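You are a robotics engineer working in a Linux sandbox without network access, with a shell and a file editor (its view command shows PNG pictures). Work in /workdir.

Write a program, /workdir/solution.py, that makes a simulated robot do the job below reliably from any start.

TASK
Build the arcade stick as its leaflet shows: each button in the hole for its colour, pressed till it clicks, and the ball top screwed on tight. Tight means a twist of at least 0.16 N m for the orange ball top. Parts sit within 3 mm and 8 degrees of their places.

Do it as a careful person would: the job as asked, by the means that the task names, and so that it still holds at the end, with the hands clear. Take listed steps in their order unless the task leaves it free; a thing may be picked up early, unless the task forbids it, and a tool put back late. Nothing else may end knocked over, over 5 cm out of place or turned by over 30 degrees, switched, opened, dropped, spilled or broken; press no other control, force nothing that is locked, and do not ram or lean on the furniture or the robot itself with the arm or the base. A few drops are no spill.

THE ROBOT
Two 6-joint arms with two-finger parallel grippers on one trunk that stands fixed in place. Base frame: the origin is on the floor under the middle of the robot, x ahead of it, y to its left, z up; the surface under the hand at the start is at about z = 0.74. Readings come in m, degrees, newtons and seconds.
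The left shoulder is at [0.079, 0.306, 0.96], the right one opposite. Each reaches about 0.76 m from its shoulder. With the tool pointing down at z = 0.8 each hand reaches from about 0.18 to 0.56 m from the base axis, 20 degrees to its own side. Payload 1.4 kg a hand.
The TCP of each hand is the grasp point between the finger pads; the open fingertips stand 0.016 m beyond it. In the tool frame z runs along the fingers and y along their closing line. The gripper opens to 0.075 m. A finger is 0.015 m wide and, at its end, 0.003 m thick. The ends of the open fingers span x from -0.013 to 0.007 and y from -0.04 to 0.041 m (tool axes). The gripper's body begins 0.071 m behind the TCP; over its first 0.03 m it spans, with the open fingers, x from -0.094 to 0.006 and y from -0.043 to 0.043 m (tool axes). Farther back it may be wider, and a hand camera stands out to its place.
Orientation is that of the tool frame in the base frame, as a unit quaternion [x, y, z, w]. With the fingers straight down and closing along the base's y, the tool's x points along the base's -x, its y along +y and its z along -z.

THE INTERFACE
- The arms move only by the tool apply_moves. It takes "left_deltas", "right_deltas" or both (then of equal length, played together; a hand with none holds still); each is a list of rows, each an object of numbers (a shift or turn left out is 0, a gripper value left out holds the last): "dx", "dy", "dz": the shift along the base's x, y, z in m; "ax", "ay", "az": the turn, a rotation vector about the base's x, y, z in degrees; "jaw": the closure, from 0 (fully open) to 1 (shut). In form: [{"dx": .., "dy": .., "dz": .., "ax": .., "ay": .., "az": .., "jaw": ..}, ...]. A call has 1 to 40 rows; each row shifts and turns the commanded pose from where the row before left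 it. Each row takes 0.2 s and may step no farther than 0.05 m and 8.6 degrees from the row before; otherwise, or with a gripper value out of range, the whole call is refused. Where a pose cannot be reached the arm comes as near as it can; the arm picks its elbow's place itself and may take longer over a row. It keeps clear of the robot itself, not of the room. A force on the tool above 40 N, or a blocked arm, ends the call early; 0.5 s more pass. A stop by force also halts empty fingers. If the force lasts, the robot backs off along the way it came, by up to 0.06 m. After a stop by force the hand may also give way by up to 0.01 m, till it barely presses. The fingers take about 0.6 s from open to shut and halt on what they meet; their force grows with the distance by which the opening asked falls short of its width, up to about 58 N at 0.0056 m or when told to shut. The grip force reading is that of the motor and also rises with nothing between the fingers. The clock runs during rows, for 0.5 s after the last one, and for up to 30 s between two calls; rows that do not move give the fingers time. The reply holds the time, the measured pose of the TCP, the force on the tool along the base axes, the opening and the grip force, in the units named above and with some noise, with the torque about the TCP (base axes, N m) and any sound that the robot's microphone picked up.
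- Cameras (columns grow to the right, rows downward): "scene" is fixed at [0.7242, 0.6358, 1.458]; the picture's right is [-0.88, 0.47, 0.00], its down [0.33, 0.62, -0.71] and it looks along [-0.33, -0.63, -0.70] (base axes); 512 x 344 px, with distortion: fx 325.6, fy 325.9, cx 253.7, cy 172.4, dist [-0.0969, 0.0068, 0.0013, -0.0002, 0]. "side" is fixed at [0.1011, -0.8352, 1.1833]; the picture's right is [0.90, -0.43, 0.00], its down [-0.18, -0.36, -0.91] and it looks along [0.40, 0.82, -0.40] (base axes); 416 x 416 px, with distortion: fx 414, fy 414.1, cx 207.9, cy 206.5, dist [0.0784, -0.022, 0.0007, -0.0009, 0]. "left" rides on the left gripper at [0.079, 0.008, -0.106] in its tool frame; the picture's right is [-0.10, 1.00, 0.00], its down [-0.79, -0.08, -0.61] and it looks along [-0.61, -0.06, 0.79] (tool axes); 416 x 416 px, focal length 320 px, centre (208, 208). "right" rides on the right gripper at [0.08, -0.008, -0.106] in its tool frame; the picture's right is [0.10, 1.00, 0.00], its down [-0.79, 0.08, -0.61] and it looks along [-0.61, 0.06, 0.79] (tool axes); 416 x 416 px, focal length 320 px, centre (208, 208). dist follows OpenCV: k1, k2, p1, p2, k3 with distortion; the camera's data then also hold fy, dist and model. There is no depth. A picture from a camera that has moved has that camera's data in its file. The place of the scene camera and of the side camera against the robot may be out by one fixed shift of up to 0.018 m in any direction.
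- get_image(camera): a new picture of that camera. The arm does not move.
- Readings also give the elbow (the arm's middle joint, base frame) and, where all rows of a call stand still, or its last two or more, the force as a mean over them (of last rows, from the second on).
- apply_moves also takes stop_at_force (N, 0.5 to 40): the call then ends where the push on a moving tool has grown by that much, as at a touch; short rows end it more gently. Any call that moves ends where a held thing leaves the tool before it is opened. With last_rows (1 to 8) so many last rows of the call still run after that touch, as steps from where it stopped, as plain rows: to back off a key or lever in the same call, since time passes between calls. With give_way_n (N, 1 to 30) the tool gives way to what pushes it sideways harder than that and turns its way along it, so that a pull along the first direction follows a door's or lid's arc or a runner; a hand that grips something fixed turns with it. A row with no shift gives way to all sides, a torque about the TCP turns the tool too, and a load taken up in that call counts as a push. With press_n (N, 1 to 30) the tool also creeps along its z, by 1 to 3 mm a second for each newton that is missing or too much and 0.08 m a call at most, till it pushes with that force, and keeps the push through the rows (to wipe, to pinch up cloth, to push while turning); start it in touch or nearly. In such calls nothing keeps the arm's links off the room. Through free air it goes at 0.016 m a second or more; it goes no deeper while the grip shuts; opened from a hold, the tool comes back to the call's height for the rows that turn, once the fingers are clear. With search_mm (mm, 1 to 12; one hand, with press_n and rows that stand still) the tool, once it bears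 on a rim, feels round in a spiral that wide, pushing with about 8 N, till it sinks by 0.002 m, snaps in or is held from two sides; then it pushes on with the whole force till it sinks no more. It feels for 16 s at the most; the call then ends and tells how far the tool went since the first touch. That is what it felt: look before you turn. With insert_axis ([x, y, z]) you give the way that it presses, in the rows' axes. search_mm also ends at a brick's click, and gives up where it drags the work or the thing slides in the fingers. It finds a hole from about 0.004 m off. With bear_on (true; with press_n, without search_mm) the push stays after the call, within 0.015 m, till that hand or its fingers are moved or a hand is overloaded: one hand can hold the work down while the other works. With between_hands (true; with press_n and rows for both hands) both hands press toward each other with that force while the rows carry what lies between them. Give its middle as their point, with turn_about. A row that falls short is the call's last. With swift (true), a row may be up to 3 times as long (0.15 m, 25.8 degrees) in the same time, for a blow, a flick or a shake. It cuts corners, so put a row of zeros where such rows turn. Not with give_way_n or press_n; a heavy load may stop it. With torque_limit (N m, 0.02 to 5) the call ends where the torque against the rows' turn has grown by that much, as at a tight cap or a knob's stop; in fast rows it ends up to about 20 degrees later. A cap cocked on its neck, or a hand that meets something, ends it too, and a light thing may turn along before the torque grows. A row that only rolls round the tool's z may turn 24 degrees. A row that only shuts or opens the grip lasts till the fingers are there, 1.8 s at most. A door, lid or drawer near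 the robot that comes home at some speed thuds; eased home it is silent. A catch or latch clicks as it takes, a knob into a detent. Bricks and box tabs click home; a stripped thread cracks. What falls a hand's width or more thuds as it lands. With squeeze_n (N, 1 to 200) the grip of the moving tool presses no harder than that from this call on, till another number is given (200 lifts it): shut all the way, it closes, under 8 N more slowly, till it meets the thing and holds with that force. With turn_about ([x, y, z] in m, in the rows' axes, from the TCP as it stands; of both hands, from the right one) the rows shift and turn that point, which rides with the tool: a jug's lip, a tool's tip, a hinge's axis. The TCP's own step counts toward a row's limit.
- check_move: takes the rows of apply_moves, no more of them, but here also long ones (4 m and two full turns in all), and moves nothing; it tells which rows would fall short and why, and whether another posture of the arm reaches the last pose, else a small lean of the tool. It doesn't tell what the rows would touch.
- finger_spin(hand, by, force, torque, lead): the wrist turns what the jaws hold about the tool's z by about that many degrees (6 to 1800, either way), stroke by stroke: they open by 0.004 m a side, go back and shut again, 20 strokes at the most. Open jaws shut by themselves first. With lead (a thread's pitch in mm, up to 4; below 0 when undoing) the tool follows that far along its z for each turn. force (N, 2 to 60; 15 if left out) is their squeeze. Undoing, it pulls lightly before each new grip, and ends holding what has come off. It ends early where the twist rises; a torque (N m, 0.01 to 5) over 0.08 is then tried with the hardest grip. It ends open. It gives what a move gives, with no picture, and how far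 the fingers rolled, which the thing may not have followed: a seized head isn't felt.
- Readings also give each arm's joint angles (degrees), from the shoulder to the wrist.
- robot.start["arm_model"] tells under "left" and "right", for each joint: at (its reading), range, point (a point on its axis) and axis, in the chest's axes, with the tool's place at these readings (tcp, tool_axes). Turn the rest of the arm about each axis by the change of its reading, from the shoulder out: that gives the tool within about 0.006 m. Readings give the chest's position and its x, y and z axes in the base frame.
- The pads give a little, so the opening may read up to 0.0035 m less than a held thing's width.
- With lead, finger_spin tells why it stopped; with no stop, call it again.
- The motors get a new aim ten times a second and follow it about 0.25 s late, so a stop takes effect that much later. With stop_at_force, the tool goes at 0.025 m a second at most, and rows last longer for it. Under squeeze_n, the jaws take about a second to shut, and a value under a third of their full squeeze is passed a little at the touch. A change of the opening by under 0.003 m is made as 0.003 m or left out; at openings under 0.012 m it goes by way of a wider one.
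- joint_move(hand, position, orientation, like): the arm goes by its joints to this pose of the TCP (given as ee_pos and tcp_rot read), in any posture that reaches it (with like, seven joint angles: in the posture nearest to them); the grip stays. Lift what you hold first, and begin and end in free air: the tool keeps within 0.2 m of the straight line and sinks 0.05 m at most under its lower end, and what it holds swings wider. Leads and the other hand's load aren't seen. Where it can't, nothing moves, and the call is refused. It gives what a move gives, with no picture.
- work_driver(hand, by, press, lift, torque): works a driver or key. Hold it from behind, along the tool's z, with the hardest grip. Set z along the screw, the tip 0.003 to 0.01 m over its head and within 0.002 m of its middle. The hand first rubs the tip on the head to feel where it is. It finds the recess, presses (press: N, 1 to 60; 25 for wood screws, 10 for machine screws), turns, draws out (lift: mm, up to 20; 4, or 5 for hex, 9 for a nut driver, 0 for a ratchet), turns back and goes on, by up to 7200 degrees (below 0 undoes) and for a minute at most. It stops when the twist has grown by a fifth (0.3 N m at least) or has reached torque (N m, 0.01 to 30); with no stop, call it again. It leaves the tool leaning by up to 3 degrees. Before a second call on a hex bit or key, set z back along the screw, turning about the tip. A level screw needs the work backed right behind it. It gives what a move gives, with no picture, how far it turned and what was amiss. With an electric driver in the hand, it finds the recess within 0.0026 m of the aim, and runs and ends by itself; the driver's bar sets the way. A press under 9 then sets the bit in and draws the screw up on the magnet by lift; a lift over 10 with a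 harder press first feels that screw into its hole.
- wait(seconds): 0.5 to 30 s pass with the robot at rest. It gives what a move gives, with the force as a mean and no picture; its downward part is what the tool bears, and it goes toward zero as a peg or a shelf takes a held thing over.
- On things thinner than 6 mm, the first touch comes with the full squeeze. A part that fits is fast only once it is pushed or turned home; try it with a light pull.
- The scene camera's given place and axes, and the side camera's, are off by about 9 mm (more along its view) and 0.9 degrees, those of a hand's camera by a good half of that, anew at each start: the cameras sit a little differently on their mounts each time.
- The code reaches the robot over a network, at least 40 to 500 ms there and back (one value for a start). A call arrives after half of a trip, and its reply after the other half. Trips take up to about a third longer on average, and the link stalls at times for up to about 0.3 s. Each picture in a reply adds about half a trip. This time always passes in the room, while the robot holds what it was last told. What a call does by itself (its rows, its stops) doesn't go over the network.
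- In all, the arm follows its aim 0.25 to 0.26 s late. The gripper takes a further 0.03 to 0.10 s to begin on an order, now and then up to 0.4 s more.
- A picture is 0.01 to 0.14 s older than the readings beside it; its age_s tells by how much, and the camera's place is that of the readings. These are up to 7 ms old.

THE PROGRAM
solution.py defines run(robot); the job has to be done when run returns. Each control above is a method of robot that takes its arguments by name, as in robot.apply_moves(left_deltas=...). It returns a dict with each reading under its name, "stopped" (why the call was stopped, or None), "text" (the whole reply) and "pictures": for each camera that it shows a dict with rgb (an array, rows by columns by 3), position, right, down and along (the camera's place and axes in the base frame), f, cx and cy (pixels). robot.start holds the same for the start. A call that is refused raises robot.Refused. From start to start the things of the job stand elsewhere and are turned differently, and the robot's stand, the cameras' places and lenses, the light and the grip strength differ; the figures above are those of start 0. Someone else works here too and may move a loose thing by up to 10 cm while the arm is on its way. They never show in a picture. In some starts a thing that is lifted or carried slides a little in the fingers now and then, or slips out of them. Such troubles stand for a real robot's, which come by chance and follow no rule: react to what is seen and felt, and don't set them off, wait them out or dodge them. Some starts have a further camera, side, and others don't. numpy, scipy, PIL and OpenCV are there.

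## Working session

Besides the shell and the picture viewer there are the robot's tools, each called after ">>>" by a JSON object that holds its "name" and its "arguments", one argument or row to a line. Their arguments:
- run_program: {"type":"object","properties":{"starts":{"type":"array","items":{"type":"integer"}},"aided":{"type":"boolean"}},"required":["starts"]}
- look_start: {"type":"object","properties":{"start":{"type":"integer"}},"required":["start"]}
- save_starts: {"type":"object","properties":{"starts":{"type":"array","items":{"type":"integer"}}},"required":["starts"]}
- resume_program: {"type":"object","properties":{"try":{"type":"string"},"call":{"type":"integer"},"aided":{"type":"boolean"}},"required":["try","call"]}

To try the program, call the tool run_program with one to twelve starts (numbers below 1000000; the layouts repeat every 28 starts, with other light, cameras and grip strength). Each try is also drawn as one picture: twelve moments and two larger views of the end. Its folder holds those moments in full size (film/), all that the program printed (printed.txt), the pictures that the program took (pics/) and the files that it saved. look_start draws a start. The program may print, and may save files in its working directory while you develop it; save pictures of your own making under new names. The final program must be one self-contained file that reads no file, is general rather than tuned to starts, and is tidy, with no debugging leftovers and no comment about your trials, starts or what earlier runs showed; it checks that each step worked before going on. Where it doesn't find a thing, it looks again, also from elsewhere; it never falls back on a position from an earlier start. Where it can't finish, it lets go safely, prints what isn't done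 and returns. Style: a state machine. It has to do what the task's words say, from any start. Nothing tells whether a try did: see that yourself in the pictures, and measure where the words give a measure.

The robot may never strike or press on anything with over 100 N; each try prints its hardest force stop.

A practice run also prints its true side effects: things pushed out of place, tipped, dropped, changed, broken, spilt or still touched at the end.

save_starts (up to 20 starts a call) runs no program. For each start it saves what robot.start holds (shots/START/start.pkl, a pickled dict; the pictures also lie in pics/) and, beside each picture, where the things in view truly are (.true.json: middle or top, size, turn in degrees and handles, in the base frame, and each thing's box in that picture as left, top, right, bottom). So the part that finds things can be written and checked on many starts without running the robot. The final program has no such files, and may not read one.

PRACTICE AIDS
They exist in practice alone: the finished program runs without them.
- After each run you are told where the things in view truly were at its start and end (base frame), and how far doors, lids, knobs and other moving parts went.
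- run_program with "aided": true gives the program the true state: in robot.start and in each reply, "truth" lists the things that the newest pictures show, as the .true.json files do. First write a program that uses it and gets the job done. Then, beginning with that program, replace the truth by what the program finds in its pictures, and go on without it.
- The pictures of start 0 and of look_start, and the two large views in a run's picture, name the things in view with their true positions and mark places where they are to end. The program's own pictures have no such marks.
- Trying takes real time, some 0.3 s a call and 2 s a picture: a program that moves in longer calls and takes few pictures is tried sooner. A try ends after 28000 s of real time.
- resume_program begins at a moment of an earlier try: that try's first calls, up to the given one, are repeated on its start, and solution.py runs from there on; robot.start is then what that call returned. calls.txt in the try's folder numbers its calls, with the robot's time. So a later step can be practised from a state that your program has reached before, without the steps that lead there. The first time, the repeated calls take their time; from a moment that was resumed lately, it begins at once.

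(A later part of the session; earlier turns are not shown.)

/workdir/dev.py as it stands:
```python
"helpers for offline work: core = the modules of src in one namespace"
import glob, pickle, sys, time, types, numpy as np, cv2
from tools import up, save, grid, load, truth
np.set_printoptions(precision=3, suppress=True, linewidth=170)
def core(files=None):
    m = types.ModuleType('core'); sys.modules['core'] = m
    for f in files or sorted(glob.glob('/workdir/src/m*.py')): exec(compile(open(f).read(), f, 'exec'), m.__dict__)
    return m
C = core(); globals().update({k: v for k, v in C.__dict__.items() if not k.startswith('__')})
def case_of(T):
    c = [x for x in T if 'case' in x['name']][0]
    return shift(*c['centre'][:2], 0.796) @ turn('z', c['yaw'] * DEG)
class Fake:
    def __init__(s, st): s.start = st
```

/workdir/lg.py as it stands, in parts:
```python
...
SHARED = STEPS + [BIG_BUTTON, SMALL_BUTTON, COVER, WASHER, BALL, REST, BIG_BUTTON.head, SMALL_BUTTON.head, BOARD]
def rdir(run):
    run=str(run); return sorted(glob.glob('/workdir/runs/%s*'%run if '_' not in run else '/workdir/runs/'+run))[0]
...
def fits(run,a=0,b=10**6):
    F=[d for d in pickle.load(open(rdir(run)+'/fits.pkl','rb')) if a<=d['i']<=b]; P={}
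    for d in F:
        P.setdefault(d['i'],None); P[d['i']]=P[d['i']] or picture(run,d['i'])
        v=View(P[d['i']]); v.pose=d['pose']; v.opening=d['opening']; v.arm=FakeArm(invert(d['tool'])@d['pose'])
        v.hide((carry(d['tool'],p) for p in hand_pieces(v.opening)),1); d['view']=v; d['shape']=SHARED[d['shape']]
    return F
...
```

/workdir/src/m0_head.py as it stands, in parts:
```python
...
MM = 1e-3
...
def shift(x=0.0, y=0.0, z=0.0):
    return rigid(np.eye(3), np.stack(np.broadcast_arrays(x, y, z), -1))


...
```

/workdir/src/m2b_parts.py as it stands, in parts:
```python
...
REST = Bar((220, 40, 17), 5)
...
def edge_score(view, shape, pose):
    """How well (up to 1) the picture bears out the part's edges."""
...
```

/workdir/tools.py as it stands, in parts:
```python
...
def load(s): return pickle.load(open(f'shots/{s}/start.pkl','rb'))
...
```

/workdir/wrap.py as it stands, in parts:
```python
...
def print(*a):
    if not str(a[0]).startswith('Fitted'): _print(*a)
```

```bash
cd /workdir && ls runs | tail -45 | tr '\n' ' '; cat wrap.py | head -90; sed -n 1,60p src/m2_see.py
```

```text
048_start193 048_start195 048_start205 048_start206 048_start209 049_start205 050_start211 050_start212 050_start214 050_start215 050_start216 050_start217 050_start222 050_start226 050_start227 050_start228 050_start229 050_start233 051_start222 051_start234 051_start235 051_start236 051_start237 051_start238 051_start239 051_start240 051_start241 051_start242 051_start243 051_start244 052_start245 052_start246 052_start247 052_start248 052_start249 052_start250 052_start251 052_start252 052_start253 052_start254 052_start255 052_start256 053_start253 054_start253 056_start253 
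import pickle, time, traceback, io, os
np.set_printoptions(precision=2, suppress=True, linewidth=170)
mm = lambda d: (np.array(d) * 1e3).round(1)
class Logged:
    def __init__(s, robot): s.r = robot; s.start = robot.start; s.Refused = robot.Refused; s.log = [('start', None, robot.start)]; s.off = 0
    def __getattr__(s, n):
        def f(**k):
            try: r = getattr(s.r, n)(**k)
            except s.Refused as e: s.log.append((n, k, {'text': 'REFUSED ' + str(e)})); raise
            s.log.append((n, k, dict(r, pictures={c: {a: b for a, b in p.items() if a != 'rgb'} for c, p in r.get('pictures', {}).items()}))); return r
        return f
    def n(s): return len(s.log) - 1 + s.off
    def dump(s): pickle.dump(s.log, open('log.pkl', 'wb'))
def name_of(t):
    n = t['name']
    return n.replace('small ', '').replace('arcade ', '') if 'button' in n else next((k for k in ('shaft cover', 'dust washer', 'ball top', 'palm rest') if k in n), None)
SHARED = STEPS + [BIG_BUTTON, SMALL_BUTTON, COVER, WASHER, BALL, REST, BIG_BUTTON.head, SMALL_BUTTON.head, BOARD]
class Pk(pickle.Pickler):
    def persistent_id(s, o):
        if isinstance(o, Link): return 'link'
        if isinstance(o, type) and o.__module__ == Link.__module__: return o.__name__
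        if isinstance(o, (Step, Shape)): return next(k for k, x in enumerate(SHARED) if x is o)
class Up(pickle.Unpickler):
    def persistent_load(s, k): return s.link if k == 'link' else globals()[k] if isinstance(k, str) else SHARED[k]
def freeze(o): f = io.BytesIO(); Pk(f).dump(o); return f.getvalue()
def thaw(b, link): u = Up(io.BytesIO(b)); u.link = link; return u.load()
FITS, TRACE, SNAPS = [], [], {}
def note(*a): TRACE.append('%d %s' % (ROBOT.n(), ' '.join(map(str, a))))
_look = Hand.look
def look(s): v = _look(s); v.n = ROBOT.n(); return v
Hand.look = look
_fit_part = fit_part
def fit_part(view, shape, guess, draws=30, blur=np.zeros((6, 0))):
    f = _fit_part(view, shape, guess, draws, blur)
    if STATE not in ('take_stock',): FITS.append(dict(i=getattr(view, 'n', 0), side=view.arm.side, state=STATE, pose=view.pose, tool=view.tool, opening=view.opening, shape=next(k for k, x in enumerate(SHARED) if x is shape), guess=(guess.pose, guess.doubt), blur=blur, draws=draws, fit=f.pose, doubt=f.doubt, seen=f.seen, score=f.score, surprise=f.surprise))
    return f
STATE = ''
_has = has_colour
def has_colour(view, points, colour, bg):
    r = _has(view, points, colour, bg)
    inside = cv2.fillConvexPoly(0 * view.hidden, cv2.convexHull(np.int32(view.project(points))), 1); around = cv2.dilate(inside, np.ones((25, 25))) - inside
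    inside, around = (view.rgb[mask > view.hidden] for mask in (inside, around))
    if len(inside) and len(around): logs = np.log(np.median(inside, 0) + 8); note('   colour', colour, r, (logs[::2] - logs[1]).round(2), '%.2f' % (logs.mean() - np.log(np.percentile(around, 30) + 8)))
    return r
_follow = Arm.follow
def follow(s, path, **k):
    r = _follow(s, path, **k)
    if r and 'torque_limit' in k:
        T = ROBOT.get_image(camera='scene').get('truth') or []
        note('   stop', r[:60], [(t['yaw'], t['foot_top_z'][0]) for t in T if 'ball' in t['name'] or 'case' in t['name']]); YAWS.append([t['yaw'] for t in T if 'ball' in t['name']])
    return r
Arm.follow = follow; YAWS = []
def traced(name):
    f = getattr(Builder, name)
    def g(s):
        global STATE
        STATE = name; n0, t0, k0 = ROBOT.n(), time.time(), len(FITS)
        if name in ('choose', 'secure', 'recover', 'bring', 'plan') or name == 'take_stock':
            d = dict(s.__dict__, views=[]); tr = s.bench.terrain
            if tr is not None:
                if not hasattr(tr, 'key'): tr.key = len(SNAPS); SNAPS['terrain', tr.key] = freeze(tr)
                s.bench.terrain = tr.key
            SNAPS[n0, name] = freeze(d); s.bench.terrain = tr
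        out = ''
        try: return f(s)
        except Exception as e: out = 'SETBACK ' + str(e)[:150]; raise
        finally:
            if name == 'plan' and s.transfer and not out: out = '%s cost %.1f lean %.0f %s' % (s.transfer.arm.side, s.transfer.cost, 180 - tilt_of(s.transfer.take) / DEG, 'direct' if s.transfer.spot is None else 'spot')
            if name == 'choose' and s.bench.steps: out = '=== ' + s.step.name + ' ' + out
            if ROBOT.n() > n0 or out: TRACE.append('%d-%d %s %.0fs %s %s' % (n0, ROBOT.n(), name, time.time() - t0, ' '.join('%.2f/%.1f' % (x['score'], x['surprise']) for x in FITS[k0:][-6:]), out))
    setattr(Builder, name, g)
for n in 'look_around find_case calibrate take_stock choose study plan make_room pick hand_over put_aside bring inspect secure press screw tick_off recover reassess search finish'.split(): traced(n)
def verdict(b):
    T = b.link.call('get_image', camera='scene').get('truth')
    if not T: return 'no truth'
    if 'side' in ROBOT.start['pictures']: T = T + b.link.call('get_image', camera='side')['truth']
    c = next(t for t in T if 'case' in t['name']); case = shift(*c['centre'][:2], 0.796) @ turn('z', c['yaw'] * DEG); bad = []; worst = 0
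    for st in STEPS:
        want = st.seat(case)[:3, 3] + st.shape.height / 2 * UP
        L = [(length(t['centre'] - want), t['tilt']) for t in T if name_of(t) == st.name]
        d, tilt = min(L, default=(9, 0))
        if d > 0.0032 or min(tilt, 180 - tilt) > 6: bad.append('%s %.0f/%d' % (st.name, d * 1e3, tilt))
        else: worst = max(worst, d)
    return 'off: %s; worst of the rest %.1f' % (bad, worst * 1e3)
def run(robot):
    global ROBOT
    R = ROBOT = Logged(robot); t0 = time.time(); b = None
    try:
        b = main(R)


# ---------------------------------------------------------------------------------------------
# Pictures, and fitting models to them

BY_HAND, BY_THING = 1, 2       # marks for what is hidden in a picture


def camera_pose(picture):
    axes = np.transpose([picture['right'], picture['down'], picture['along']])
    return rigid(Rotation.from_matrix(axes).as_matrix(), picture['position'])


class View:
    """A picture with the pose of its camera; from a hand camera, also with the arm's state."""

    def __init__(self, picture, arm=None):
        self.raw, self.gains = np.asarray(picture['rgb']), np.ones(3)
        self.size = np.array(self.raw.shape[1::-1])
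        self.focal = np.array([picture['f'], picture.get('fy', picture['f'])])
        self.centre = np.array([picture['cx'], picture['cy']]) - 0.5
        self.distortion = np.array(picture.get('dist', np.zeros(5)), float)
        self.pose, self.arm = camera_pose(picture), arm
        self.hidden, self.field = np.zeros(self.raw.shape[:2], np.uint8), None
        if arm:
            reading = shift(*-arm.picture_offset) @ self.pose @ invert(arm.picture_mount)
            self.q, self.opening = arm.chain.inverse(reading), arm.opening
            self.relocate()

    def relocate(self):
        """Takes the camera's pose and colour balance from its arm, and masks the hand."""
        self.pose, self.gains = self.arm.camera(self.q), self.arm.gains
        self.hidden[:] = 0
        self.hide((carry(self.tool, piece) for piece in hand_pieces(self.opening)), BY_HAND)

    @property
    def rgb(self):
        return cv2.transform(np.float32(self.raw), np.diag(self.gains))

    @property
    def grey(self):
        return cv2.transform(np.float32(self.raw), np.full((1, 3), 1 / 3))

    @property
    def tool(self):
        return self.pose @ invert(self.arm.mount())

    @property
    def eye(self):
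        return self.pose[:3, 3]

    def project(self, points):
        """Pixels of points; those behind the camera land far outside the picture."""
        local = (points - self.eye) @ self.pose[:3, :3]
        flat = local[..., :2] / np.maximum(local[..., 2:], 0.2 * length(local)[..., None])
        if self.distortion.any():
            k1, k2, p1, p2, k3 = self.distortion
            x, y = flat[..., 0], flat[..., 1]
            r = np.minimum(x * x + y * y, 1.5)
            gain = 1 + r * (k1 + r * (k2 + r * k3))
```

```bash
cd /workdir && cat src/m0_head.py; sed -n 60,345p src/m2_see.py
```

```text
"""Builds the arcade stick as its leaflet shows.

The program is a state machine (see Builder). It finds the case, calibrates the arms against
the rings printed on it, surveys the table for the parts, and then fits them in the leaflet's
order. Every part is measured before it is taken, in the hand, and once more where it sits.
Lengths are in metres and angles in radians, unless a name or a factor says otherwise.
"""
import copy
import itertools
from collections import Counter
from dataclasses import dataclass
from functools import cache, cached_property, reduce

import cv2
import numpy as np
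from scipy import ndimage
from scipy.spatial.transform import Rotation

MM = 1e-3
DEG = np.pi / 180
UP = np.array([0.0, 0.0, 1.0])
SIDES = ('left', 'right')

# The case, in its own frame: origin in the middle of its top, x toward the buttons and
# y toward the stripes.
TABLE = 0.74
CASE_HALF = np.array([150, 100]) * MM
CASE_HEIGHT = 56 * MM
STICK = np.array([-95, 15]) * MM
SMALL_HOLES = np.array([(-125, 77), (-60, 77)]) * MM
BIG_HOLES = np.array([(-5, 22), (36, 34), (77, 34), (118, 26),
                      (-5, -20), (36, -8), (77, -8), (118, -16)]) * MM
PEGS = np.array([(-80, -74), (80, -74)]) * MM
RINGS = ([(c, 15.55 * MM) for c in SMALL_HOLES] + [(c, 18.55 * MM) for c in BIG_HOLES]
         + [(STICK, 33.65 * MM)])
RING_MIDDLES = np.array([(*middle, 0) for middle, _ in RINGS])
STRIPES = np.array([(-30, 141, 90.3, 5), (-20, 141, 81, 3.5)]) * MM   # x from, x to, y, width


# ---------------------------------------------------------------------------------------------
# Rigid transforms, as (stacks of) 4 x 4 matrices

def rigid(rotation, position):
    rotation, position = np.asarray(rotation, float), np.asarray(position, float)
    pose = np.zeros(np.broadcast_shapes(rotation.shape[:-2], position.shape[:-1]) + (4, 4))
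    pose[..., :3, :3], pose[..., :3, 3], pose[..., 3, 3] = rotation, position, 1
    return pose


def shift(x=0.0, y=0.0, z=0.0):
    return rigid(np.eye(3), np.stack(np.broadcast_arrays(x, y, z), -1))


def turn(axis, angle):
    """A turn about the axis 'x', 'y' or 'z'."""
    i, j = {'x': (1, 2), 'y': (2, 0), 'z': (0, 1)}[axis]
    pose = np.tile(np.eye(4), np.shape(angle) + (1, 1))
    pose[..., i, i] = pose[..., j, j] = np.cos(angle)
    pose[..., j, i], pose[..., i, j] = np.sin(angle), -np.sin(angle)
    return pose


def invert(pose):
    back = np.swapaxes(pose[..., :3, :3], -1, -2)
    return rigid(back, -(back @ pose[..., :3, 3:])[..., 0])


def carry(pose, points):
    """Points (n x 3) taken along by a pose, or by each of a stack of poses."""
    return points @ np.swapaxes(pose[..., :3, :3], -1, -2) + pose[..., None, :3, 3]


def displaced(pose, step):
    """The pose, shifted by step[:3] and turned about its own origin by step[3:] (base axes)."""
    step = np.asarray(step, float)
    spin = Rotation.from_rotvec(step[..., 3:].reshape(-1, 3)).as_matrix()
    spin = spin.reshape(step.shape[:-1] + (3, 3))
    return rigid(spin @ pose[..., :3, :3], pose[..., :3, 3] + step[..., :3])


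def step_between(start, end):
    """The step for which displaced(start, step) is end."""
    spin = end[..., :3, :3] @ np.swapaxes(start[..., :3, :3], -1, -2)
    angles = Rotation.from_matrix(spin.reshape(-1, 3, 3)).as_rotvec()
    return np.concatenate([end[..., :3, 3] - start[..., :3, 3],
                           angles.reshape(spin.shape[:-1])], -1)


def length(vectors):
    return np.linalg.norm(vectors, axis=-1)


def unit(vectors):
    return vectors / (length(vectors)[..., None] + 1e-12)


def is_near(first, second, distance, angle):
    return length(step_between(first, second) / np.repeat([distance, angle], 3)) < 1


def tilt_of(pose):
    """The angle between a pose's z and the vertical."""
    return np.arccos(np.clip(pose[..., 2, 2], -1, 1))


def bearing(vector):
    return np.arctan2(vector[..., 1], vector[..., 0])


def cross_matrix(v):
    return np.array([[0, -v[2], v[1]], [v[2], 0, -v[0]], [-v[1], v[0], 0]])


def transfer(source, target):
    """Maps a step about the point source to the same motion as a step about the point target."""
    matrix = np.eye(6)
    matrix[:3, 3:] = -cross_matrix(np.asarray(target) - source)
    return matrix


def columns(*spreads):
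    """Steps (as columns) along and about the base's axes, one for each spread that is not zero."""
    return np.diag(spreads)[:, np.nonzero(spreads)[0]]


@dataclass
class Guess:
    """A pose, with the steps (as columns; one standard deviation each) by which it may be off."""
    pose: np.ndarray
    doubt: np.ndarray

    def carried(self, pose):
        return Guess(pose @ self.pose, np.kron(np.eye(2), pose[:3, :3]) @ self.doubt)

    def widened(self, *doubts):
        vectors, values, _ = np.linalg.svd(np.hstack((self.doubt,) + doubts), full_matrices=False)
        return Guess(self.pose, (vectors * values)[:, values > 1e-7])


FINGERS_DOWN = turn('y', np.pi)


def tool_pose(position, heading, pitch):
    """The tool, with its fingers leaning by pitch from straight down toward the heading."""
    return rigid(np.eye(3), position) @ turn('z', heading) @ turn('y', -pitch) @ FINGERS_DOWN


@dataclass
class Solid:
    """A box (three half sizes) or a drum along z (radius, half height) round its pose's origin."""
    pose: np.ndarray
    half: tuple

    def distance(self, points):
        local = abs((points - self.pose[:3, 3]) @ self.pose[:3, :3])
        if len(self.half) == 2:
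            local = np.stack([np.hypot(local[..., 0], local[..., 1]), local[..., 2]], -1)
        beyond = local - self.half
        return length(np.maximum(beyond, 0)) + np.minimum(beyond.max(-1), 0)

    def corners(self):
        if len(self.half) == 3:
            return carry(self.pose, box_corners(np.negative(self.half), self.half))
        radius, height = self.half
        return carry(self.pose, np.vstack([circle(radius, z, 16) for z in (-height, height)]))

    @cached_property
    def bounds(self):
        return np.array([self.corners().min(0), self.corners().max(0)])


def box_corners(low, high):
    return np.array(list(itertools.product(*zip(low, high))), float)


def circle(radius, height, count):
    angle = np.linspace(0, 2 * np.pi, count, endpoint=False)
    return np.c_[radius * np.cos(angle), radius * np.sin(angle), np.full(count, height)]


def drum(pose, radius, low, high):
    return Solid(pose @ shift(z=(low + high) / 2), (radius, (high - low) / 2))


def block(pose, low, high):
    low, high = np.array(low), np.array(high)
    return Solid(pose @ shift(*(low + high) / 2), tuple((high - low) / 2))
            gain = 1 + r * (k1 + r * (k2 + r * k3))
            flat = np.stack([x * gain + 2 * p1 * x * y + p2 * (r + 2 * x * x),
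                             y * gain + 2 * p2 * x * y + p1 * (r + 2 * y * y)], -1)
        return flat * self.focal + self.centre

    def rays(self, pixels):
        matrix = np.array([[self.focal[0], 0, self.centre[0]], [0, self.focal[1], self.centre[1]],
                           [0, 0, 1]])
        flat = cv2.undistortPoints(np.reshape(pixels, (-1, 1, 2)).astype(float), matrix,
                                   self.distortion)[:, 0]
        return unit(np.c_[flat, np.ones(len(flat))] @ self.pose[:3, :3].T)

    def on_level(self, pixels, height):
        rays = self.rays(pixels)
        return self.eye + rays * (height - self.eye[2]) / np.minimum(rays[:, 2:], -1e-3)

    def hide(self, pieces, mark):
        """Masks the outlines of convex pieces."""
        for piece in pieces:
            hull = cv2.convexHull(np.rint(self.project(piece) * 8).astype(np.int32))
            cv2.fillConvexPoly(self.hidden, hull, mark, shift=3)

    def without(self, pieces):
        """The same view with further pieces masked."""
        view = copy.copy(self)
        view.hidden = self.hidden.copy()
        view.hide(pieces, BY_THING)
        return view

    def frames(self, pixels, margin):
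        return ((pixels >= margin) & (pixels <= self.size - 1 - margin)).all(-1)

    def shows(self, pixels, margin, mark=BY_HAND):
        """Whether pixels lie in the picture and clear of what is masked, from that mark on."""
        mask = cv2.dilate(self.hidden, np.ones((2 * margin + 1, 2 * margin + 1), np.uint8))
        u, v = np.moveaxis(np.rint(np.clip(pixels, 0, self.size - 1)).astype(int), -1, 0)
        return self.frames(pixels, margin) & (mask[v, u] < mark)


def sample(image, pixels, smooth=cv2.INTER_CUBIC):
    """The image at an array (n x m x 2) of pixels."""
    return cv2.remap(image, pixels.astype(np.float32), None, smooth,
                     borderMode=cv2.BORDER_REPLICATE)


def profiles(image, pixels, normals, offsets):
    """The image across edges, at offsets along their normals, averaged a little along the edges."""
    across = pixels[:, None] + offsets[..., None] * normals[:, None]
    along = (normals[:, ::-1] * [1, -1])[:, None]
    return sum(sample(image, across + k * along) for k in (-1, 0, 1)) / 3


def peaks(score, offsets):
    """For each row of scores, the index of its peak and the offset there, between the steps."""
    index = np.clip(score.argmax(1), 1, len(offsets) - 2)
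    before, at, after = (score[np.arange(len(index)), index + k] for k in (-1, 0, 1))
    fraction = np.clip(0.5 * (before - after) / np.minimum(before - 2 * at + after, -1e-9), -1, 1)
    return index, offsets[index] + fraction * (offsets[1] - offsets[0])


def best_of(results, count):
    """Of pairs of a score and a pose, the poses with the highest scores."""
    return [pose for _, pose in sorted(results, key=lambda result: -result[0])[:count]]


def normals_of(view, points, tangents):
    """Pixels of points on lines, and the lines' normals in the picture."""
    pixels = view.project(points)
    along = unit(view.project(points + 1e-4 * tangents) - pixels)
    return pixels, along[:, ::-1] * [1, -1]


@dataclass
class Edges:
    """Model points, the pixels where their edges were found, and how many were looked for."""
    points: np.ndarray
    pixels: np.ndarray
    normals: np.ndarray
    sought: int


@dataclass
class Fit(Guess):
    seen: np.ndarray       # the pose as it looks, with the picture's bias
    matched: int
    sought: int
    surprise: float        # how many standard deviations the pose lies from the guess
    score: float = 0.0

    @property
    def share(self):
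        return self.matched / max(self.sought, 1)

    @property
    def merit(self):
        return self.score - 0.004 * self.surprise ** 2


def fit_model(views, guess, find_edges, reaches, start=None, bias=np.zeros((6, 0))):
    """Fits a model's pose to pictures.

    find_edges(view, pose, reach) looks for the model's edges within so many pixels; it begins
    at start, if that is given. The columns of bias are steps by which the model may seem off.
    """
    pose, doubt = guess.pose if start is None else start, np.c_[guess.doubt, bias]
    count, scales = doubt.shape[1], np.r_[[1 / MM] * 3, [0.5 / DEG] * 3]
    x = np.linalg.lstsq(np.vstack([doubt * scales[:, None], 0.1 * np.eye(count)]),
                        np.r_[step_between(guess.pose, pose) * scales, np.zeros(count)], None)[0]
    for reach in reaches:
        found = [(view, find_edges(view, pose, reach)) for view in views]
        for scale in (reach / 2, reach / 4, max(reach / 8, 0.35)):
            trials = displaced(guess.pose, (x + 1e-3 * np.eye(count + 1, count, -1)) @ doubt.T)
            misses = np.concatenate([((view.project(carry(trials, edges.points)) - edges.pixels)
                                      * edges.normals).sum(-1) for view, edges in found], 1)
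            miss, slope = misses[0], (misses[1:] - misses[0]) / 1e-3
            weighted = slope / (1 + (miss / scale) ** 2) / max(scale, 0.6) ** 2
            information = weighted @ slope.T + np.eye(count)
            x = x - np.linalg.solve(information, weighted @ miss + x)
        pose = displaced(guess.pose, doubt @ x)
    own = guess.doubt.shape[1]
    return Fit(displaced(guess.pose, guess.doubt @ x[:own]),
               guess.doubt @ np.linalg.cholesky(np.linalg.inv(information)[:own, :own]), pose,
               int((abs(miss) < 0.8).sum()), sum(edges.sought for _, edges in found), length(x))


# -- the fingers

def finger_points(points, opening):
    """Points of a finger (mm; y from its pad outward) for both fingers, in the tool's frame."""
    points = np.array(points, float) * MM + [0, opening / 2, 0]
    return [points, points * [1, -1, 1]]


def hand_pieces(opening):
    """Convex pieces that cover the hand as its camera sees it."""
    tip = [(6, 0, 15.5), (-6, 0, 15.5), (6, 3, 15), (-6, 3, 15), (-10.6, 0, 10), (6, 8.6, -16),
           (6, 0, -16), (-30.3, 0, -20)]
    root = [(6, 8.6, -16), (6, 0, -16), (-30.3, 0, -20), (6, 14.5, -28), (6, 24, -50),
            (6, 32, -72), (6, -2, -72), (-65, 0, -72)]
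    body = box_corners((-94, -60, -100), (6, 60, -62)) * MM
    return finger_points(tip, opening) + finger_points(root, opening) + [body]


FINGER_EDGES = [((-30.3, 0, -20), (-10.6, 0, 10), 14), ((-3, 0, 15), (4, 0, 15), 3),
                ((6, 3.8, 8), (6, 8.6, -16), 14), ((5.85, 14.5, -28), (6.3, 23.2, -50), 8)]


def find_finger_edges(view, pose, reach):
    """The outline of the dark fingers against what is brighter."""
    local = np.vstack([np.linspace(a, b, n) for a, b, n in FINGER_EDGES])
    tangents = np.vstack([np.tile(unit(np.subtract(b, a)), (n, 1)) for a, b, n in FINGER_EDGES])
    points = np.vstack(finger_points(local, view.opening))
    tangents = np.vstack([tangents, tangents * [-1, 1, -1]])
    pixels, normals = normals_of(view, carry(pose, points), tangents @ pose[:3, :3].T)
    offsets = np.arange(-reach - 1, reach + 1.01, 0.25)
    values = profiles(view.grey, pixels, normals, offsets)
    rise = values[:, 8:] - values[:, :-8]
    _, offset = peaks(rise, offsets[4:-4])
    good = rise.max(1) > 8
    return Edges(points[good], (pixels + offset[:, None] * normals)[good], normals[good], len(good))


# -- the case

def case_lines():
    """Points along the light lines printed on the case, with their tangents and widths."""
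    rows = []
    for (x, y), radius in RINGS:
        angle = np.linspace(0, 2 * np.pi, int(radius / (0.6 * MM)), endpoint=False)
        c, s, zero = np.cos(angle), np.sin(angle), 0 * angle
        rows.append(np.c_[x + radius * c, y + radius * s, zero, -s, c, zero, zero + 1.2 * MM])
    for first, last, y, width in STRIPES:
        rows.append([(x, y, 0, 1, 0, 0, width)
                     for x in np.arange(first + 5 * MM, last - 4 * MM, 9 * MM)])
    rows = np.vstack(rows)
    return rows[:, :3], rows[:, 3:6], rows[:, 6]


CASE_LINES = case_lines()
WIDE_DOUBT = columns(*[15 * MM] * 3, *[4 * DEG] * 3)


def find_case_lines(view, pose, reach):
    points, tangents, widths = CASE_LINES
    places, tangents = carry(pose, points), tangents @ pose[:3, :3].T
    pixels, normals = normals_of(view, places, tangents)
    sideways = view.project(places + np.cross(tangents, pose[:3, 2]) * widths[:, None] / 2) - pixels
    half = np.maximum(abs((sideways * normals).sum(1)), 1.0)
    seen = view.shows(pixels, margin=4)
    if not seen.any():
        return Edges(points[seen], pixels[seen], normals[seen], 0)
    points, pixels, normals, half = points[seen], pixels[seen], normals[seen], half[seen, None]
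    offsets, grey = np.arange(-reach - 0.5, reach + 0.51, 0.5), view.grey
    a, b, c, d = (profiles(grey, pixels, normals, offsets + k)
                  for k in (-half - 0.8, -half + 0.8, half - 0.8, half + 0.8))
    contrast = np.minimum(b - a, c - d) / (np.maximum(a, d) + 8)
    clearness = np.minimum(contrast, 0.6) + 0.05 * contrast
    best, _ = peaks(clearness - 0.1 * abs(offsets) / reach, offsets)
    near = abs(offsets - offsets[best, None]) <= 1.5
    index, offset = peaks((b - a + c - d) * near, offsets)
    good = contrast[np.arange(len(index)), index] > 0.1
    return Edges(points[good], (pixels + offset[:, None] * normals)[good], normals[good], len(good))


def ridge_image(view):
    """High where the picture has thin, light lines."""
    light = cv2.GaussianBlur(np.log(view.grey + 8), (0, 0), 0.7)
    ridges = np.minimum(light - cv2.morphologyEx(light, cv2.MORPH_OPEN, np.ones((7, 7))), 0.5)
    return ridges * (view.hidden == 0)


def lock_on_case(view, guess):
    """Tries poses of the case within the doubt; returns those whose rings best meet light lines."""
    ridges = ridge_image(view)
    ridges = cv2.GaussianBlur(ridges, (0, 0), 2) - cv2.GaussianBlur(ridges, (0, 0), 8)
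    slide, pad = 20, 64
    ridges = np.pad(cv2.resize(ridges, None, fx=0.5, fy=0.5, interpolation=cv2.INTER_AREA), pad)
    windows = np.lib.stride_tricks.sliding_window_view(ridges, (2 * slide + 1,) * 2)
    points = CASE_LINES[0][CASE_LINES[2] < 2 * MM][::2]
    draws = np.random.default_rng(0).normal(size=(120, guess.doubt.shape[1])) * 1.3
    results = []
    for pose in displaced(guess.pose, np.vstack([0 * draws[0], draws]) @ guess.doubt.T):
        pixels = view.project(carry(pose, points))
        corner = np.rint(pixels / 2 - 0.25).astype(int) + pad - slide
        keep = ((corner >= 0) & (corner < windows.shape[1::-1])).all(1)
        if keep.sum() < 20:
            continue
        score = windows[corner[keep, 1], corner[keep, 0]].sum(0)
        v, u = np.unravel_index(score.argmax(), score.shape)
        middle = pixels[keep].mean(0)
        old, new = view.rays([middle, middle + 2 * np.array([u - slide, v - slide])])
        swing = transfer(view.eye, pose[:3, 3])[:, 3:] @ np.cross(old, new)
        results.append((score.max(), displaced(pose, swing)))
    return best_of(results, 3)


@dataclass
class Sighting:
    """The camera's pose against the case, with its covariance, at some joint readings."""
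    q: np.ndarray
    camera: np.ndarray
    noise: np.ndarray


def fit_case(view, case):
    """The case as a hand's view shows it, where it is expected within the guess; or None."""
    origin = case.pose[:3, 3]
    guess = case.widened(transfer(view.eye, origin) @ view.arm.doubt(view.q))
    middle = view.on_level(view.centre, origin[2])[0]
    blur = np.linalg.norm((transfer(origin, middle) @ guess.doubt)[:3])
    if blur < 3 * MM:
        fits = [fit_model([view], guess, find_case_lines, (6, 4, 3, 2, 2))]
    else:
        fits = [fit_model([view], Guess(start, WIDE_DOUBT), find_case_lines, (6, 5, 4, 3, 2, 2))
                for start in lock_on_case(view, guess)]
    return max(fits, key=lambda fit: fit.matched, default=None)


def sight_case(view, case):
    """Measures the camera against the case, which is expected within the guess; or None."""
    fit = fit_case(view, case)
    if fit is not None:
        fit = fit_model([view], Guess(fit.pose, WIDE_DOUBT), find_case_lines, (2, 2, 2))
    if fit is None or fit.matched < 70 or fit.share < 0.65:
        return None
    doubt = np.c_[transfer(fit.pose[:3, 3], view.eye) @ fit.doubt, view.arm.play(view.q)]
    return Sighting(view.q, invert(fit.pose) @ view.pose, doubt @ doubt.T)


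def fit_fingers(arm, views):
    """Measures the camera's pose on the tool from the outline of the fingers."""
    for view in views:
        view.pose = arm.given_mount
    doubt = transfer(arm.given_mount[:3, 3], np.zeros(3)) * ERROR_SPREAD[MOUNT] * 2
    reaches = 20, 14, 8, 5, 3, 2, 2
    fits = [fit_model(views, Guess(shift(*start), doubt), find_finger_edges, reaches)
            for start in np.vstack([np.zeros(3), np.eye(3), -np.eye(3)]) * 5 * MM]
    fit = max(fits, key=lambda fit: fit.matched)
    for view in views:
        view.relocate()
    if fit.share < 0.3:
        return None
    mount = invert(fit.pose) @ arm.given_mount
    doubt = np.c_[fit.doubt * np.sqrt(len(views)), columns(*[0.1 * MM] * 3, 0, 0, 0)]
    doubt = transfer(np.zeros(3), mount[:3, 3]) @ doubt
    return mount, np.linalg.inv(np.linalg.cholesky(doubt @ doubt.T))
```

```bash
cd /workdir && cat > t129.py <<'E'
from lg import *
def scan(v, pose):
    al = np.arange(-130, 131, 1) * MM
    sc = np.array([edge_score(v, REST, p) for p in pose @ shift(x=al)])
    near = abs(al) < 6 * MM
    return sc[near].max(), sc[~near].max(), al[~near][sc[~near].argmax()] / MM
runs = ['056_start253'] + sorted(os.path.basename(r) for r in glob.glob('runs/05[012]_*'))
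import time
for run in runs:
    D = [d for d in pickle.load(open(rdir(run) + '/fits.pkl', 'rb')) if SHARED[d['shape']] is REST and d['state'] in ('pick', 'bring', 'inspect', 'hand_over', 'put_aside')]
    if not D: continue
    F = [d for d in fits(run, min(d['i'] for d in D)) if d['shape'] is REST and d['state'] in ('pick', 'bring', 'inspect', 'hand_over', 'put_aside')]
    out, last = [], None
    for d in F:
        if d['i'] == last: continue
        last = d['i']; t = time.time()
        a, b, x = scan(d['view'], d['seen']); t = time.time() - t
        out.append('%s %.2f %+.2f@%d%s' % (d['state'][:2], d['score'], b - a, x, ' <<' if b - a > 0.02 else ''))
    print(run, ' | '.join(out))
print(t)
E
OMP_NUM_THREADS=1 python3 t129.py
```

```text
056_start253 pi 0.65 -0.09@6 | pi 0.60 -0.02@81 | pi 0.63 +0.07@65 << | pi 0.59 +0.09@62 << | pi 0.59 +0.08@61 << | pi 0.58 +0.07@62 << | ha 0.70 -0.01@-6 | pi 0.76 +0.01@11 | pi 0.72 +0.02@9 | pi 0.65 +0.03@12 << | pu 0.76 -0.03@-12 | pi 0.66 -0.00@-10 | pi 0.66 -0.00@-22 | pi 0.54 +0.04@45 << | pi 0.79 -0.04@6 | pi 0.74 -0.01@6 | pi 0.75 -0.00@6 | ha 0.70 -0.00@8 | pi 0.83 -0.10@-25 | pi 0.77 -0.05@-17 | pi 0.77 -0.05@15 | br 0.33 +0.35@-62 << | in 0.58 +0.04@95 <<
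050_start211 pi 0.79 -0.15@19 | pi 0.76 -0.12@16 | pi 0.73 -0.00@27 | br 0.81 +0.00@37 | in 0.75 -0.02@-106 | in 0.40 -0.00@25 | in 0.72 -0.02@6 | in 0.81 -0.10@-6
050_start212 pi 0.77 -0.05@6 | pi 0.76 -0.05@-62 | pi 0.77 -0.03@-6 | pi 0.79 -0.02@-63 | pi 0.79 -0.02@-6 | ha 0.74 +0.03@-76 << | pi 0.89 -0.08@-48 | pi 0.88 -0.07@-52 | pi 0.84 -0.07@-49 | br 0.78 -0.05@-54 | in 0.73 +0.00@-52 | in 0.71 -0.07@-40 | in 0.66 -0.01@-10 | in 0.81 -0.05@-6
050_start214 pi 0.73 -0.09@10 | pi 0.68 -0.06@-103 | pi 0.64 +0.03@-104 << | br 0.70 -0.00@19 | in 0.58 +0.06@-18 <<
050_start215 pi 0.73 -0.05@-6 | pi 0.71 -0.11@-6 | pi 0.74 -0.12@-6 | br 0.71 -0.08@10 | in 0.76 -0.02@-6
050_start216 pi 0.77 -0.01@37 | pi 0.64 +0.01@32 | pi 0.60 +0.05@33 << | br 0.73 +0.01@14 | in 0.71 +0.06@116 <<
050_start217 pi 0.63 -0.03@-6 | pi 0.57 -0.03@-8 | pi 0.46 -0.04@-10 | br 0.78 -0.02@-26 | in 0.69 +0.02@-24 | in 0.46 -0.05@15 | in 0.75 +0.02@18 | in 0.56 -0.11@39
050_start222 pi 0.68 -0.09@11 | pi 0.66 -0.05@9 | pi 0.64 -0.07@9 | pi 0.66 -0.07@11 | pi 0.69 -0.04@11 | br 0.80 -0.02@-60 | in 0.80 -0.03@-9
050_start226 pi 0.65 -0.06@-94 | pi 0.62 -0.03@-100 | pi 0.61 -0.04@-102 | br 0.80 -0.04@44 | in 0.76 -0.05@20
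050_start227 pi 0.89 -0.01@53 | pi 0.87 -0.03@47 | pi 0.77 -0.05@47 | br 0.84 -0.00@41 | in 0.85 -0.00@-38
050_start228 pi 0.67 -0.10@6 | pi 0.57 +0.05@-108 << | pi 0.59 +0.13@-111 << | ha 0.65 +0.06@-110 << | pi 0.56 -0.09@-103 | pi 0.64 -0.15@-104 | pi 0.67 -0.10@13 | br 0.65 -0.07@-6 | in 0.59 -0.05@19
050_start229 pi 0.77 -0.04@-22 | pi 0.81 -0.02@-18 | pi 0.82 +0.01@-18 | br 0.85 +0.02@-59 | in 0.90 -0.01@-62
050_start233 pi 0.81 -0.01@45 | pi 0.81 +0.00@38 | pi 0.74 -0.01@42 | br 0.82 -0.02@47 | br 0.82 -0.03@47 | in 0.79 +0.01@-45
051_start222 pi 0.70 -0.09@8 | pi 0.67 -0.05@8 | pi 0.66 -0.08@8 | pi 0.71 -0.09@8 | pi 0.71 -0.06@8 | br 0.74 -0.01@-59 | in 0.89 -0.01@-63 | in 0.62 -0.10@-17 | in 0.76 -0.02@6
051_start234 pi 0.78 -0.02@-20 | pi 0.74 -0.03@-22 | pi 0.70 -0.03@-28 | pi 0.70 -0.02@-23 | ha 0.82 -0.08@6 | pi 0.62 +0.12@-109 << | pi 0.70 +0.05@-111 << | pi 0.69 +0.08@-113 << | br 0.68 +0.06@-110 << | in 0.61 +0.10@-110 << | in 0.72 -0.05@-41
051_start235 pi 0.85 -0.02@-54 | pi 0.85 -0.02@-48 | pi 0.83 -0.02@-48 | br 0.82 -0.04@-41 | in 0.77 -0.00@-9
051_start236 pi 0.72 -0.10@6 | pi 0.68 -0.02@-102 | pi 0.61 +0.04@-14 << | br 0.65 +0.06@-16 << | in 0.83 -0.07@21
051_start237 pi 0.84 -0.01@15 | pi 0.78 -0.02@11 | pi 0.78 -0.02@12 | pi 0.50 +0.20@91 << | pi 0.50 +0.21@85 << | pi 0.55 +0.23@86 << | br 0.74 -0.11@74 | br 0.62 +0.11@9 << | in 0.64 +0.06@22 <<
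051_start238 pi 0.74 -0.04@-60 | pi 0.60 -0.07@7 | pi 0.65 -0.09@9 | br 0.81 -0.02@-60 | in 0.69 +0.01@-59 | in 0.48 -0.08@-14 | in 0.82 +0.00@-18 | in 0.67 +0.10@58 <<
051_start239 pi 0.66 -0.15@21 | pi 0.65 -0.06@16 | pi 0.49 +0.04@-11 << | br 0.68 +0.05@-11 << | in 0.67 +0.01@-109
051_start240 pi 0.05 +0.30@-75 << | pi 0.85 -0.02@-52 | pi 0.77 -0.05@-57 | pi 0.78 -0.04@-58 | ha 0.81 -0.03@-63 | pi 0.84 -0.11@7 | pi 0.84 -0.08@-54 | pi 0.71 -0.09@-48 | pi 0.70 -0.09@-50 | br 0.66 -0.02@-55 | in 0.56 +0.00@-50
051_start241 pi 0.78 +0.01@-70 | pi 0.80 +0.04@-84 << | pi 0.87 +0.00@-16 | ha 0.74 +0.00@-19 | pi 0.71 +0.02@-118 << | pi 0.72 -0.00@-117 | pi 0.70 +0.07@-118 << | br 0.84 -0.01@-6 | in 0.84 -0.03@-6
051_start242 pi 0.79 -0.10@10 | pi 0.65 -0.08@7 | pi 0.70 -0.03@-103 | br 0.74 -0.05@6 | in 0.60 +0.05@-20 <<
051_start243 pi 0.68 -0.08@-6 | pi 0.65 -0.10@-6 | pi 0.70 -0.09@-6 | br 0.67 -0.06@11 | in 0.75 -0.06@-6
051_start244 pi 0.61 -0.03@36 | pi 0.59 +0.00@32 | pi 0.39 +0.02@32 << | pi 0.57 +0.07@69 << | pi 0.51 +0.07@65 << | pi 0.38 +0.04@64 << | pi 0.59 +0.07@-115 << | pi 0.45 +0.23@-119 << | pi 0.48 +0.18@-122 << | br 0.66 +0.06@-124 << | in 0.60 +0.09@116 <<
052_start245 pi 0.72 -0.08@-6 | pi 0.73 -0.03@-7 | pi 0.64 -0.01@-14 | br 0.86 -0.01@-27 | in 0.82 +0.00@-23
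052_start246 pi 0.74 -0.01@23 | pi 0.72 -0.03@27 | pi 0.70 +0.00@30 | br 0.65 +0.00@-8 | in 0.69 -0.03@-15
052_start247 pi 0.75 -0.05@-49 | pi 0.77 -0.08@-55 | pi 0.75 -0.09@-55 | br 0.62 +0.03@-70 << | in 0.76 -0.01@-69
052_start248 pi 0.77 -0.10@-6 | pi 0.75 -0.06@-8 | pi 0.73 -0.07@-6 | br 0.78 -0.01@48 | in 0.88 -0.06@-46
052_start249 pi 0.68 +0.10@-97 << | pi 0.69 +0.09@-111 << | pi 0.67 +0.12@-114 << | br 0.80 +0.04@-16 << | in 0.82 +0.02@-20
052_start250 pi 0.54 -0.01@-130 | pi 0.51 -0.07@6 | pi 0.56 -0.06@6 | br 0.81 -0.04@-53 | in 0.85 -0.02@-55
052_start251 pi 0.82 -0.10@-8 | pi 0.72 -0.08@103 | pi 0.66 +0.03@105 << | ha 0.70 -0.02@-29 | pi 0.69 +0.09@-106 << | pi 0.70 +0.05@-104 << | pi 0.58 +0.19@-108 << | br 0.84 -0.00@19 | in 0.82 -0.02@113
052_start252 pi 0.82 -0.03@-70 | pi 0.75 -0.04@6 | pi 0.77 -0.06@8 | br 0.81 -0.01@-76 | br 0.84 -0.01@-76 | in 0.84 +0.02@-73 | in 0.48 -0.08@13 | in 0.76 -0.03@30
052_start253 pi 0.71 -0.03@75 | pi 0.74 -0.02@67 | pi 0.67 -0.01@66 | br 0.69 -0.03@60 | in 0.69 -0.06@-9
052_start254 pi 0.77 -0.12@-94 | pi 0.78 -0.08@6 | pi 0.73 +0.00@-103 | br 0.84 +0.00@16 | in 0.83 -0.05@19
052_start255 pi 0.88 -0.00@50 | pi 0.87 -0.01@48 | pi 0.77 -0.03@47 | pi 0.88 -0.01@51 | pi 0.87 -0.01@51 | pi 0.84 -0.02@47 | br 0.85 -0.02@41 | in 0.86 -0.01@-38
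052_start256 pi 0.75 -0.08@6 | pi 0.60 +0.00@-109 | pi 0.52 +0.13@-108 << | ha 0.70 +0.01@-107 | pi 0.58 -0.07@-103 | pi 0.72 -0.10@27 | pi 0.57 +0.07@-8 << | br 0.78 -0.06@12 | in 0.75 -0.02@-6
0.2471461296081543
```

```bash
cd /workdir && cat t118.py | head -40; sed -n 1,95p src/m4_bench.py; grep -n "def vantages" -A32 src/m3_plan.py
```

```text
from lg import *
import re, multiprocessing as mp
REC=[]
_h=C.has_colour
def hc(view,points,colour,bg):
    inside=silhouette(view,points); around=cv2.dilate(inside,np.ones((25,25)))-inside
    i,a=(view.rgb[m>view.hidden] for m in (inside,around))
    if len(i) and len(a):
        g=np.log(i+8).mean(1); r=np.log(np.percentile(a,30)+8)
        REC.append([np.percentile(g,p)-r for p in (50,40,35,30)])
    else: REC.append([np.nan]*4)
    return _h(view,points,colour,bg)
C.has_colour=hc
def one(run):
    out=[]; T=open(rdir(run)+'/trace.txt').read().split('\n')
    S=pickle.load(open(rdir(run)+'/snaps.pkl','rb')); k0=min(k[0] for k in S if k[1]=='choose')
    b=snap(run,k0); st=STEPS[0]; seat=st.seat(b.bench.case)[:3,3]
    def ev(i,kind):
        v=view_at(b,i); REC.clear()
        if length(v.eye-seat)>0.33: return
        lead,ask=fit_at_seat(v,b.bench,st,st.leeway)
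        if REC: out.append((run,i,kind,lead,ask is not None,REC[0],REC[1],np.arcsin(unit(v.eye-seat)[2])/DEG))
    for i in range(k0-32,k0):
        if b.L[i][0]=='get_image' and b.L[i][1]['camera'] in SIDES: ev(i,'empty')
    for l in T:
        if '===' in l: name=l.split('=== ')[1].strip()
        m=re.match(r'(\d+)-(\d+) inspect',l)
        if m and 'SETBACK' not in l and name in ('white button','dust washer'):
            b=snap(run,int(m[1])); st=b.step; seat=st.seat(b.bench.case)[:3,3]
            for i in range(int(m[1])+1,int(m[2])+1):
                if b.L[i][0]=='get_image': ev(i,'full' if 'white' in name else 'washer')
    return out
if __name__=='__main__':
    runs=[os.path.basename(r) for r in sorted(glob.glob('runs/04[4568]_*')) if os.path.exists(r+'/snaps.pkl')]
    R=sum(mp.Pool(2).map(one,runs,1),[]); pickle.dump(R,open('t118.pkl','wb'))
    for kind in ('empty','full','washer'):
        X=[r for r in R if r[2]==kind]
        print(kind,len(X),'lead>0',sum(r[3]>0 for r in X),'askew',sum(r[4] for r in X))
        for j in (5,6):
            A=np.array([r[j] for r in X]); print(np.nanpercentile(A,[0,2,10,50,90,98,100],axis=0).T.round(2))


# ---------------------------------------------------------------------------------------------
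# The job, and what is known about the things on the table

@dataclass
class Step:
    """A step of the leaflet. Heights are those of the part's foot above the case's top."""
    name: str
    shape: Shape
    place: np.ndarray
    home: float
    rims: tuple            # the heights at which the part has to slip into or over something
    release: float         # the height at which it is let go
    care: float            # how much a leaning tool is to be avoided
    leeway: float = 0.0    # how far it stays short of home till it is pressed or screwed

    def seat(self, case, height=None):
        return case @ shift(*self.place, self.home if height is None else height)


def button_step(colour, shape, place):
    return Step(f'{colour} button', shape, place, -21 * MM, (0.0,), -10 * MM, 1.0, MM)


SHAFT_TIP, SHAFT_SHOULDER = 42 * MM, 32 * MM
STEPS = (
    [button_step(*step) for step in zip(('white', 'purple'), [SMALL_BUTTON] * 2, SMALL_HOLES)]
    + [button_step(colour, BIG_BUTTON, place) for colour, place in zip(
        ('red', 'yellow', 'green', 'blue', 'green', 'blue', 'red', 'yellow'), BIG_HOLES)]
    + [Step('shaft cover', COVER, STICK, 0.0, (SHAFT_TIP, SHAFT_SHOULDER), 12 * MM, 4.0),
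       Step('dust washer', WASHER, STICK, 0.0, (COVER.height,), 12 * MM, 4.0),
       Step('ball top', BALL, STICK, SHAFT_SHOULDER, (SHAFT_TIP,), 36 * MM, 4.0, 5 * MM),
       Step('palm rest', REST, PEGS.mean(0), 0.0, (6 * MM,), 0.0, 2.0)])
SHAPES = {step.name: step.shape for step in STEPS}


@dataclass(eq=False)
class Part:
    name: str
    shape: Shape
    guess: Guess
    studied: bool = False      # whether it has been looked at from close by where it lies

    @property
    def place(self):
        return carry(self.guess.pose, self.shape.middle[None])[0]


ARM_BASES = np.array([(0.06, 0.3), (0.06, -0.3)])
PLATFORM = block(np.eye(4), (-0.11, -0.43, 0.80), (0.168, 0.43, 0.877))
ROBOT_BODY = ([PLATFORM, drum(shift(-0.08), 0.05, 0.87, 1.6)]
              + [drum(shift(*base), 0.068, 0.87, 1.0) for base in ARM_BASES])


class Bench:
    """The case, the parts fitted to it, the loose parts and whatever else is in the way."""

    def __init__(self):
        self.case, self.fitted, self.loose = None, [], []
        self.terrain = self.rack = None       # the rack is the washer's pose on its rails

    @property
    def steps(self):
        """The steps that are still to do."""
        return STEPS[len(self.fitted):]

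    def missing(self):
        """The names of the parts that are needed and whose places are not known."""
        needed = Counter(step.name for step in self.steps)
        return list((needed - Counter(part.name for part in self.loose)).elements())

    def with_case(self, case):
        other = copy.copy(self)
        other.case = case
        return other

    def on_case(self):
        """Solids of what stands on the case."""
        solids = [drum(self.case @ shift(*STICK), 4.5 * MM, 0, SHAFT_TIP)]
        solids += [drum(self.case @ shift(*peg), 4 * MM, 0, 8 * MM) for peg in PEGS]
        return solids + [solid for step in self.fitted
                         for solid in step.shape.solids(step.seat(self.case))]

    def case_solid(self):
        return block(self.case, np.r_[-CASE_HALF, -CASE_HEIGHT], np.r_[CASE_HALF, 0])

    def things(self, without=None):
        """Solids of the things of the job."""
        solids = [solid for part in self.loose if part is not without
                  for solid in part.shape.solids(part.guess.pose)]
        return solids if self.case is None else solids + [self.case_solid()] + self.on_case()

    def solids(self, without=None):
        return self.things(without) + ROBOT_BODY + [self.terrain] * (self.terrain is not None)
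121:def vantages(arm, balls, solids, target, nearest, count, seed):
122-    """Tool poses, unlike each other, from which the camera sees the target from close by."""
123-    rng, n = np.random.default_rng(seed), 4000
124-    headings = bearing(target - arm.chain.base) + rng.uniform(-80, 80, n) * DEG
125-    tools = (tool_pose(np.zeros(3), headings, rng.uniform(-35, 40, n) * DEG)
126-             @ turn('x', rng.uniform(-15, 15, n) * DEG))
127-    cameras, distances = tools @ arm.mount(), nearest + rng.uniform(0, 0.6, n) ** 2
128-    aims = unit(cameras[:, :3, 2] - 0.3 * cameras[:, :3, 1])
129-    tools[:, :3, 3] = (target + rng.normal(size=(n, 3)) * [1, 1, 0] * distances[:, None] / 10
130-                       - aims * distances[:, None] - cameras[:, :3, 3])
131-    q = arm.joints_for(tools)
132-    good = np.flatnonzero((arm.slack(q) > 4 * DEG) & (aims[:, 2] < -0.4))
133-    nearest_first, good = good[np.argsort(distances[good])], []
134-    for batch in filter(len, np.array_split(nearest_first, len(nearest_first) // 400 + 1)):
135-        batch = batch[clearance(arm, q[batch], balls, solids, 40 * MM) > 35 * MM]
136-        rays = target - aims[batch, None] * np.linspace(35 * MM, distances[batch], 10).T[..., None]
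137-        good += list(batch[np.min([solid.distance(rays) for solid in solids], (0, 2)) > 0])
138-        if len(good) > 120:
139-            break
140-    if not good:
141-        return []
142-    q = q[good] * [3, 2, 2, 1, 1.5, 0.7]
143-    chosen = [length(q - q.mean(0)).argmin()]
144-    while len(chosen) < min(count, len(q)):
145-        chosen.append(length(q[:, None] - q[chosen]).min(1).argmax())
146-    return list(tools[good][chosen])
147-
148-
149-# ---------------------------------------------------------------------------------------------
150-# Choosing how to move a part
151-
152-HOVER = 50 * MM
153-TRANSFER_COST = 5.0
```

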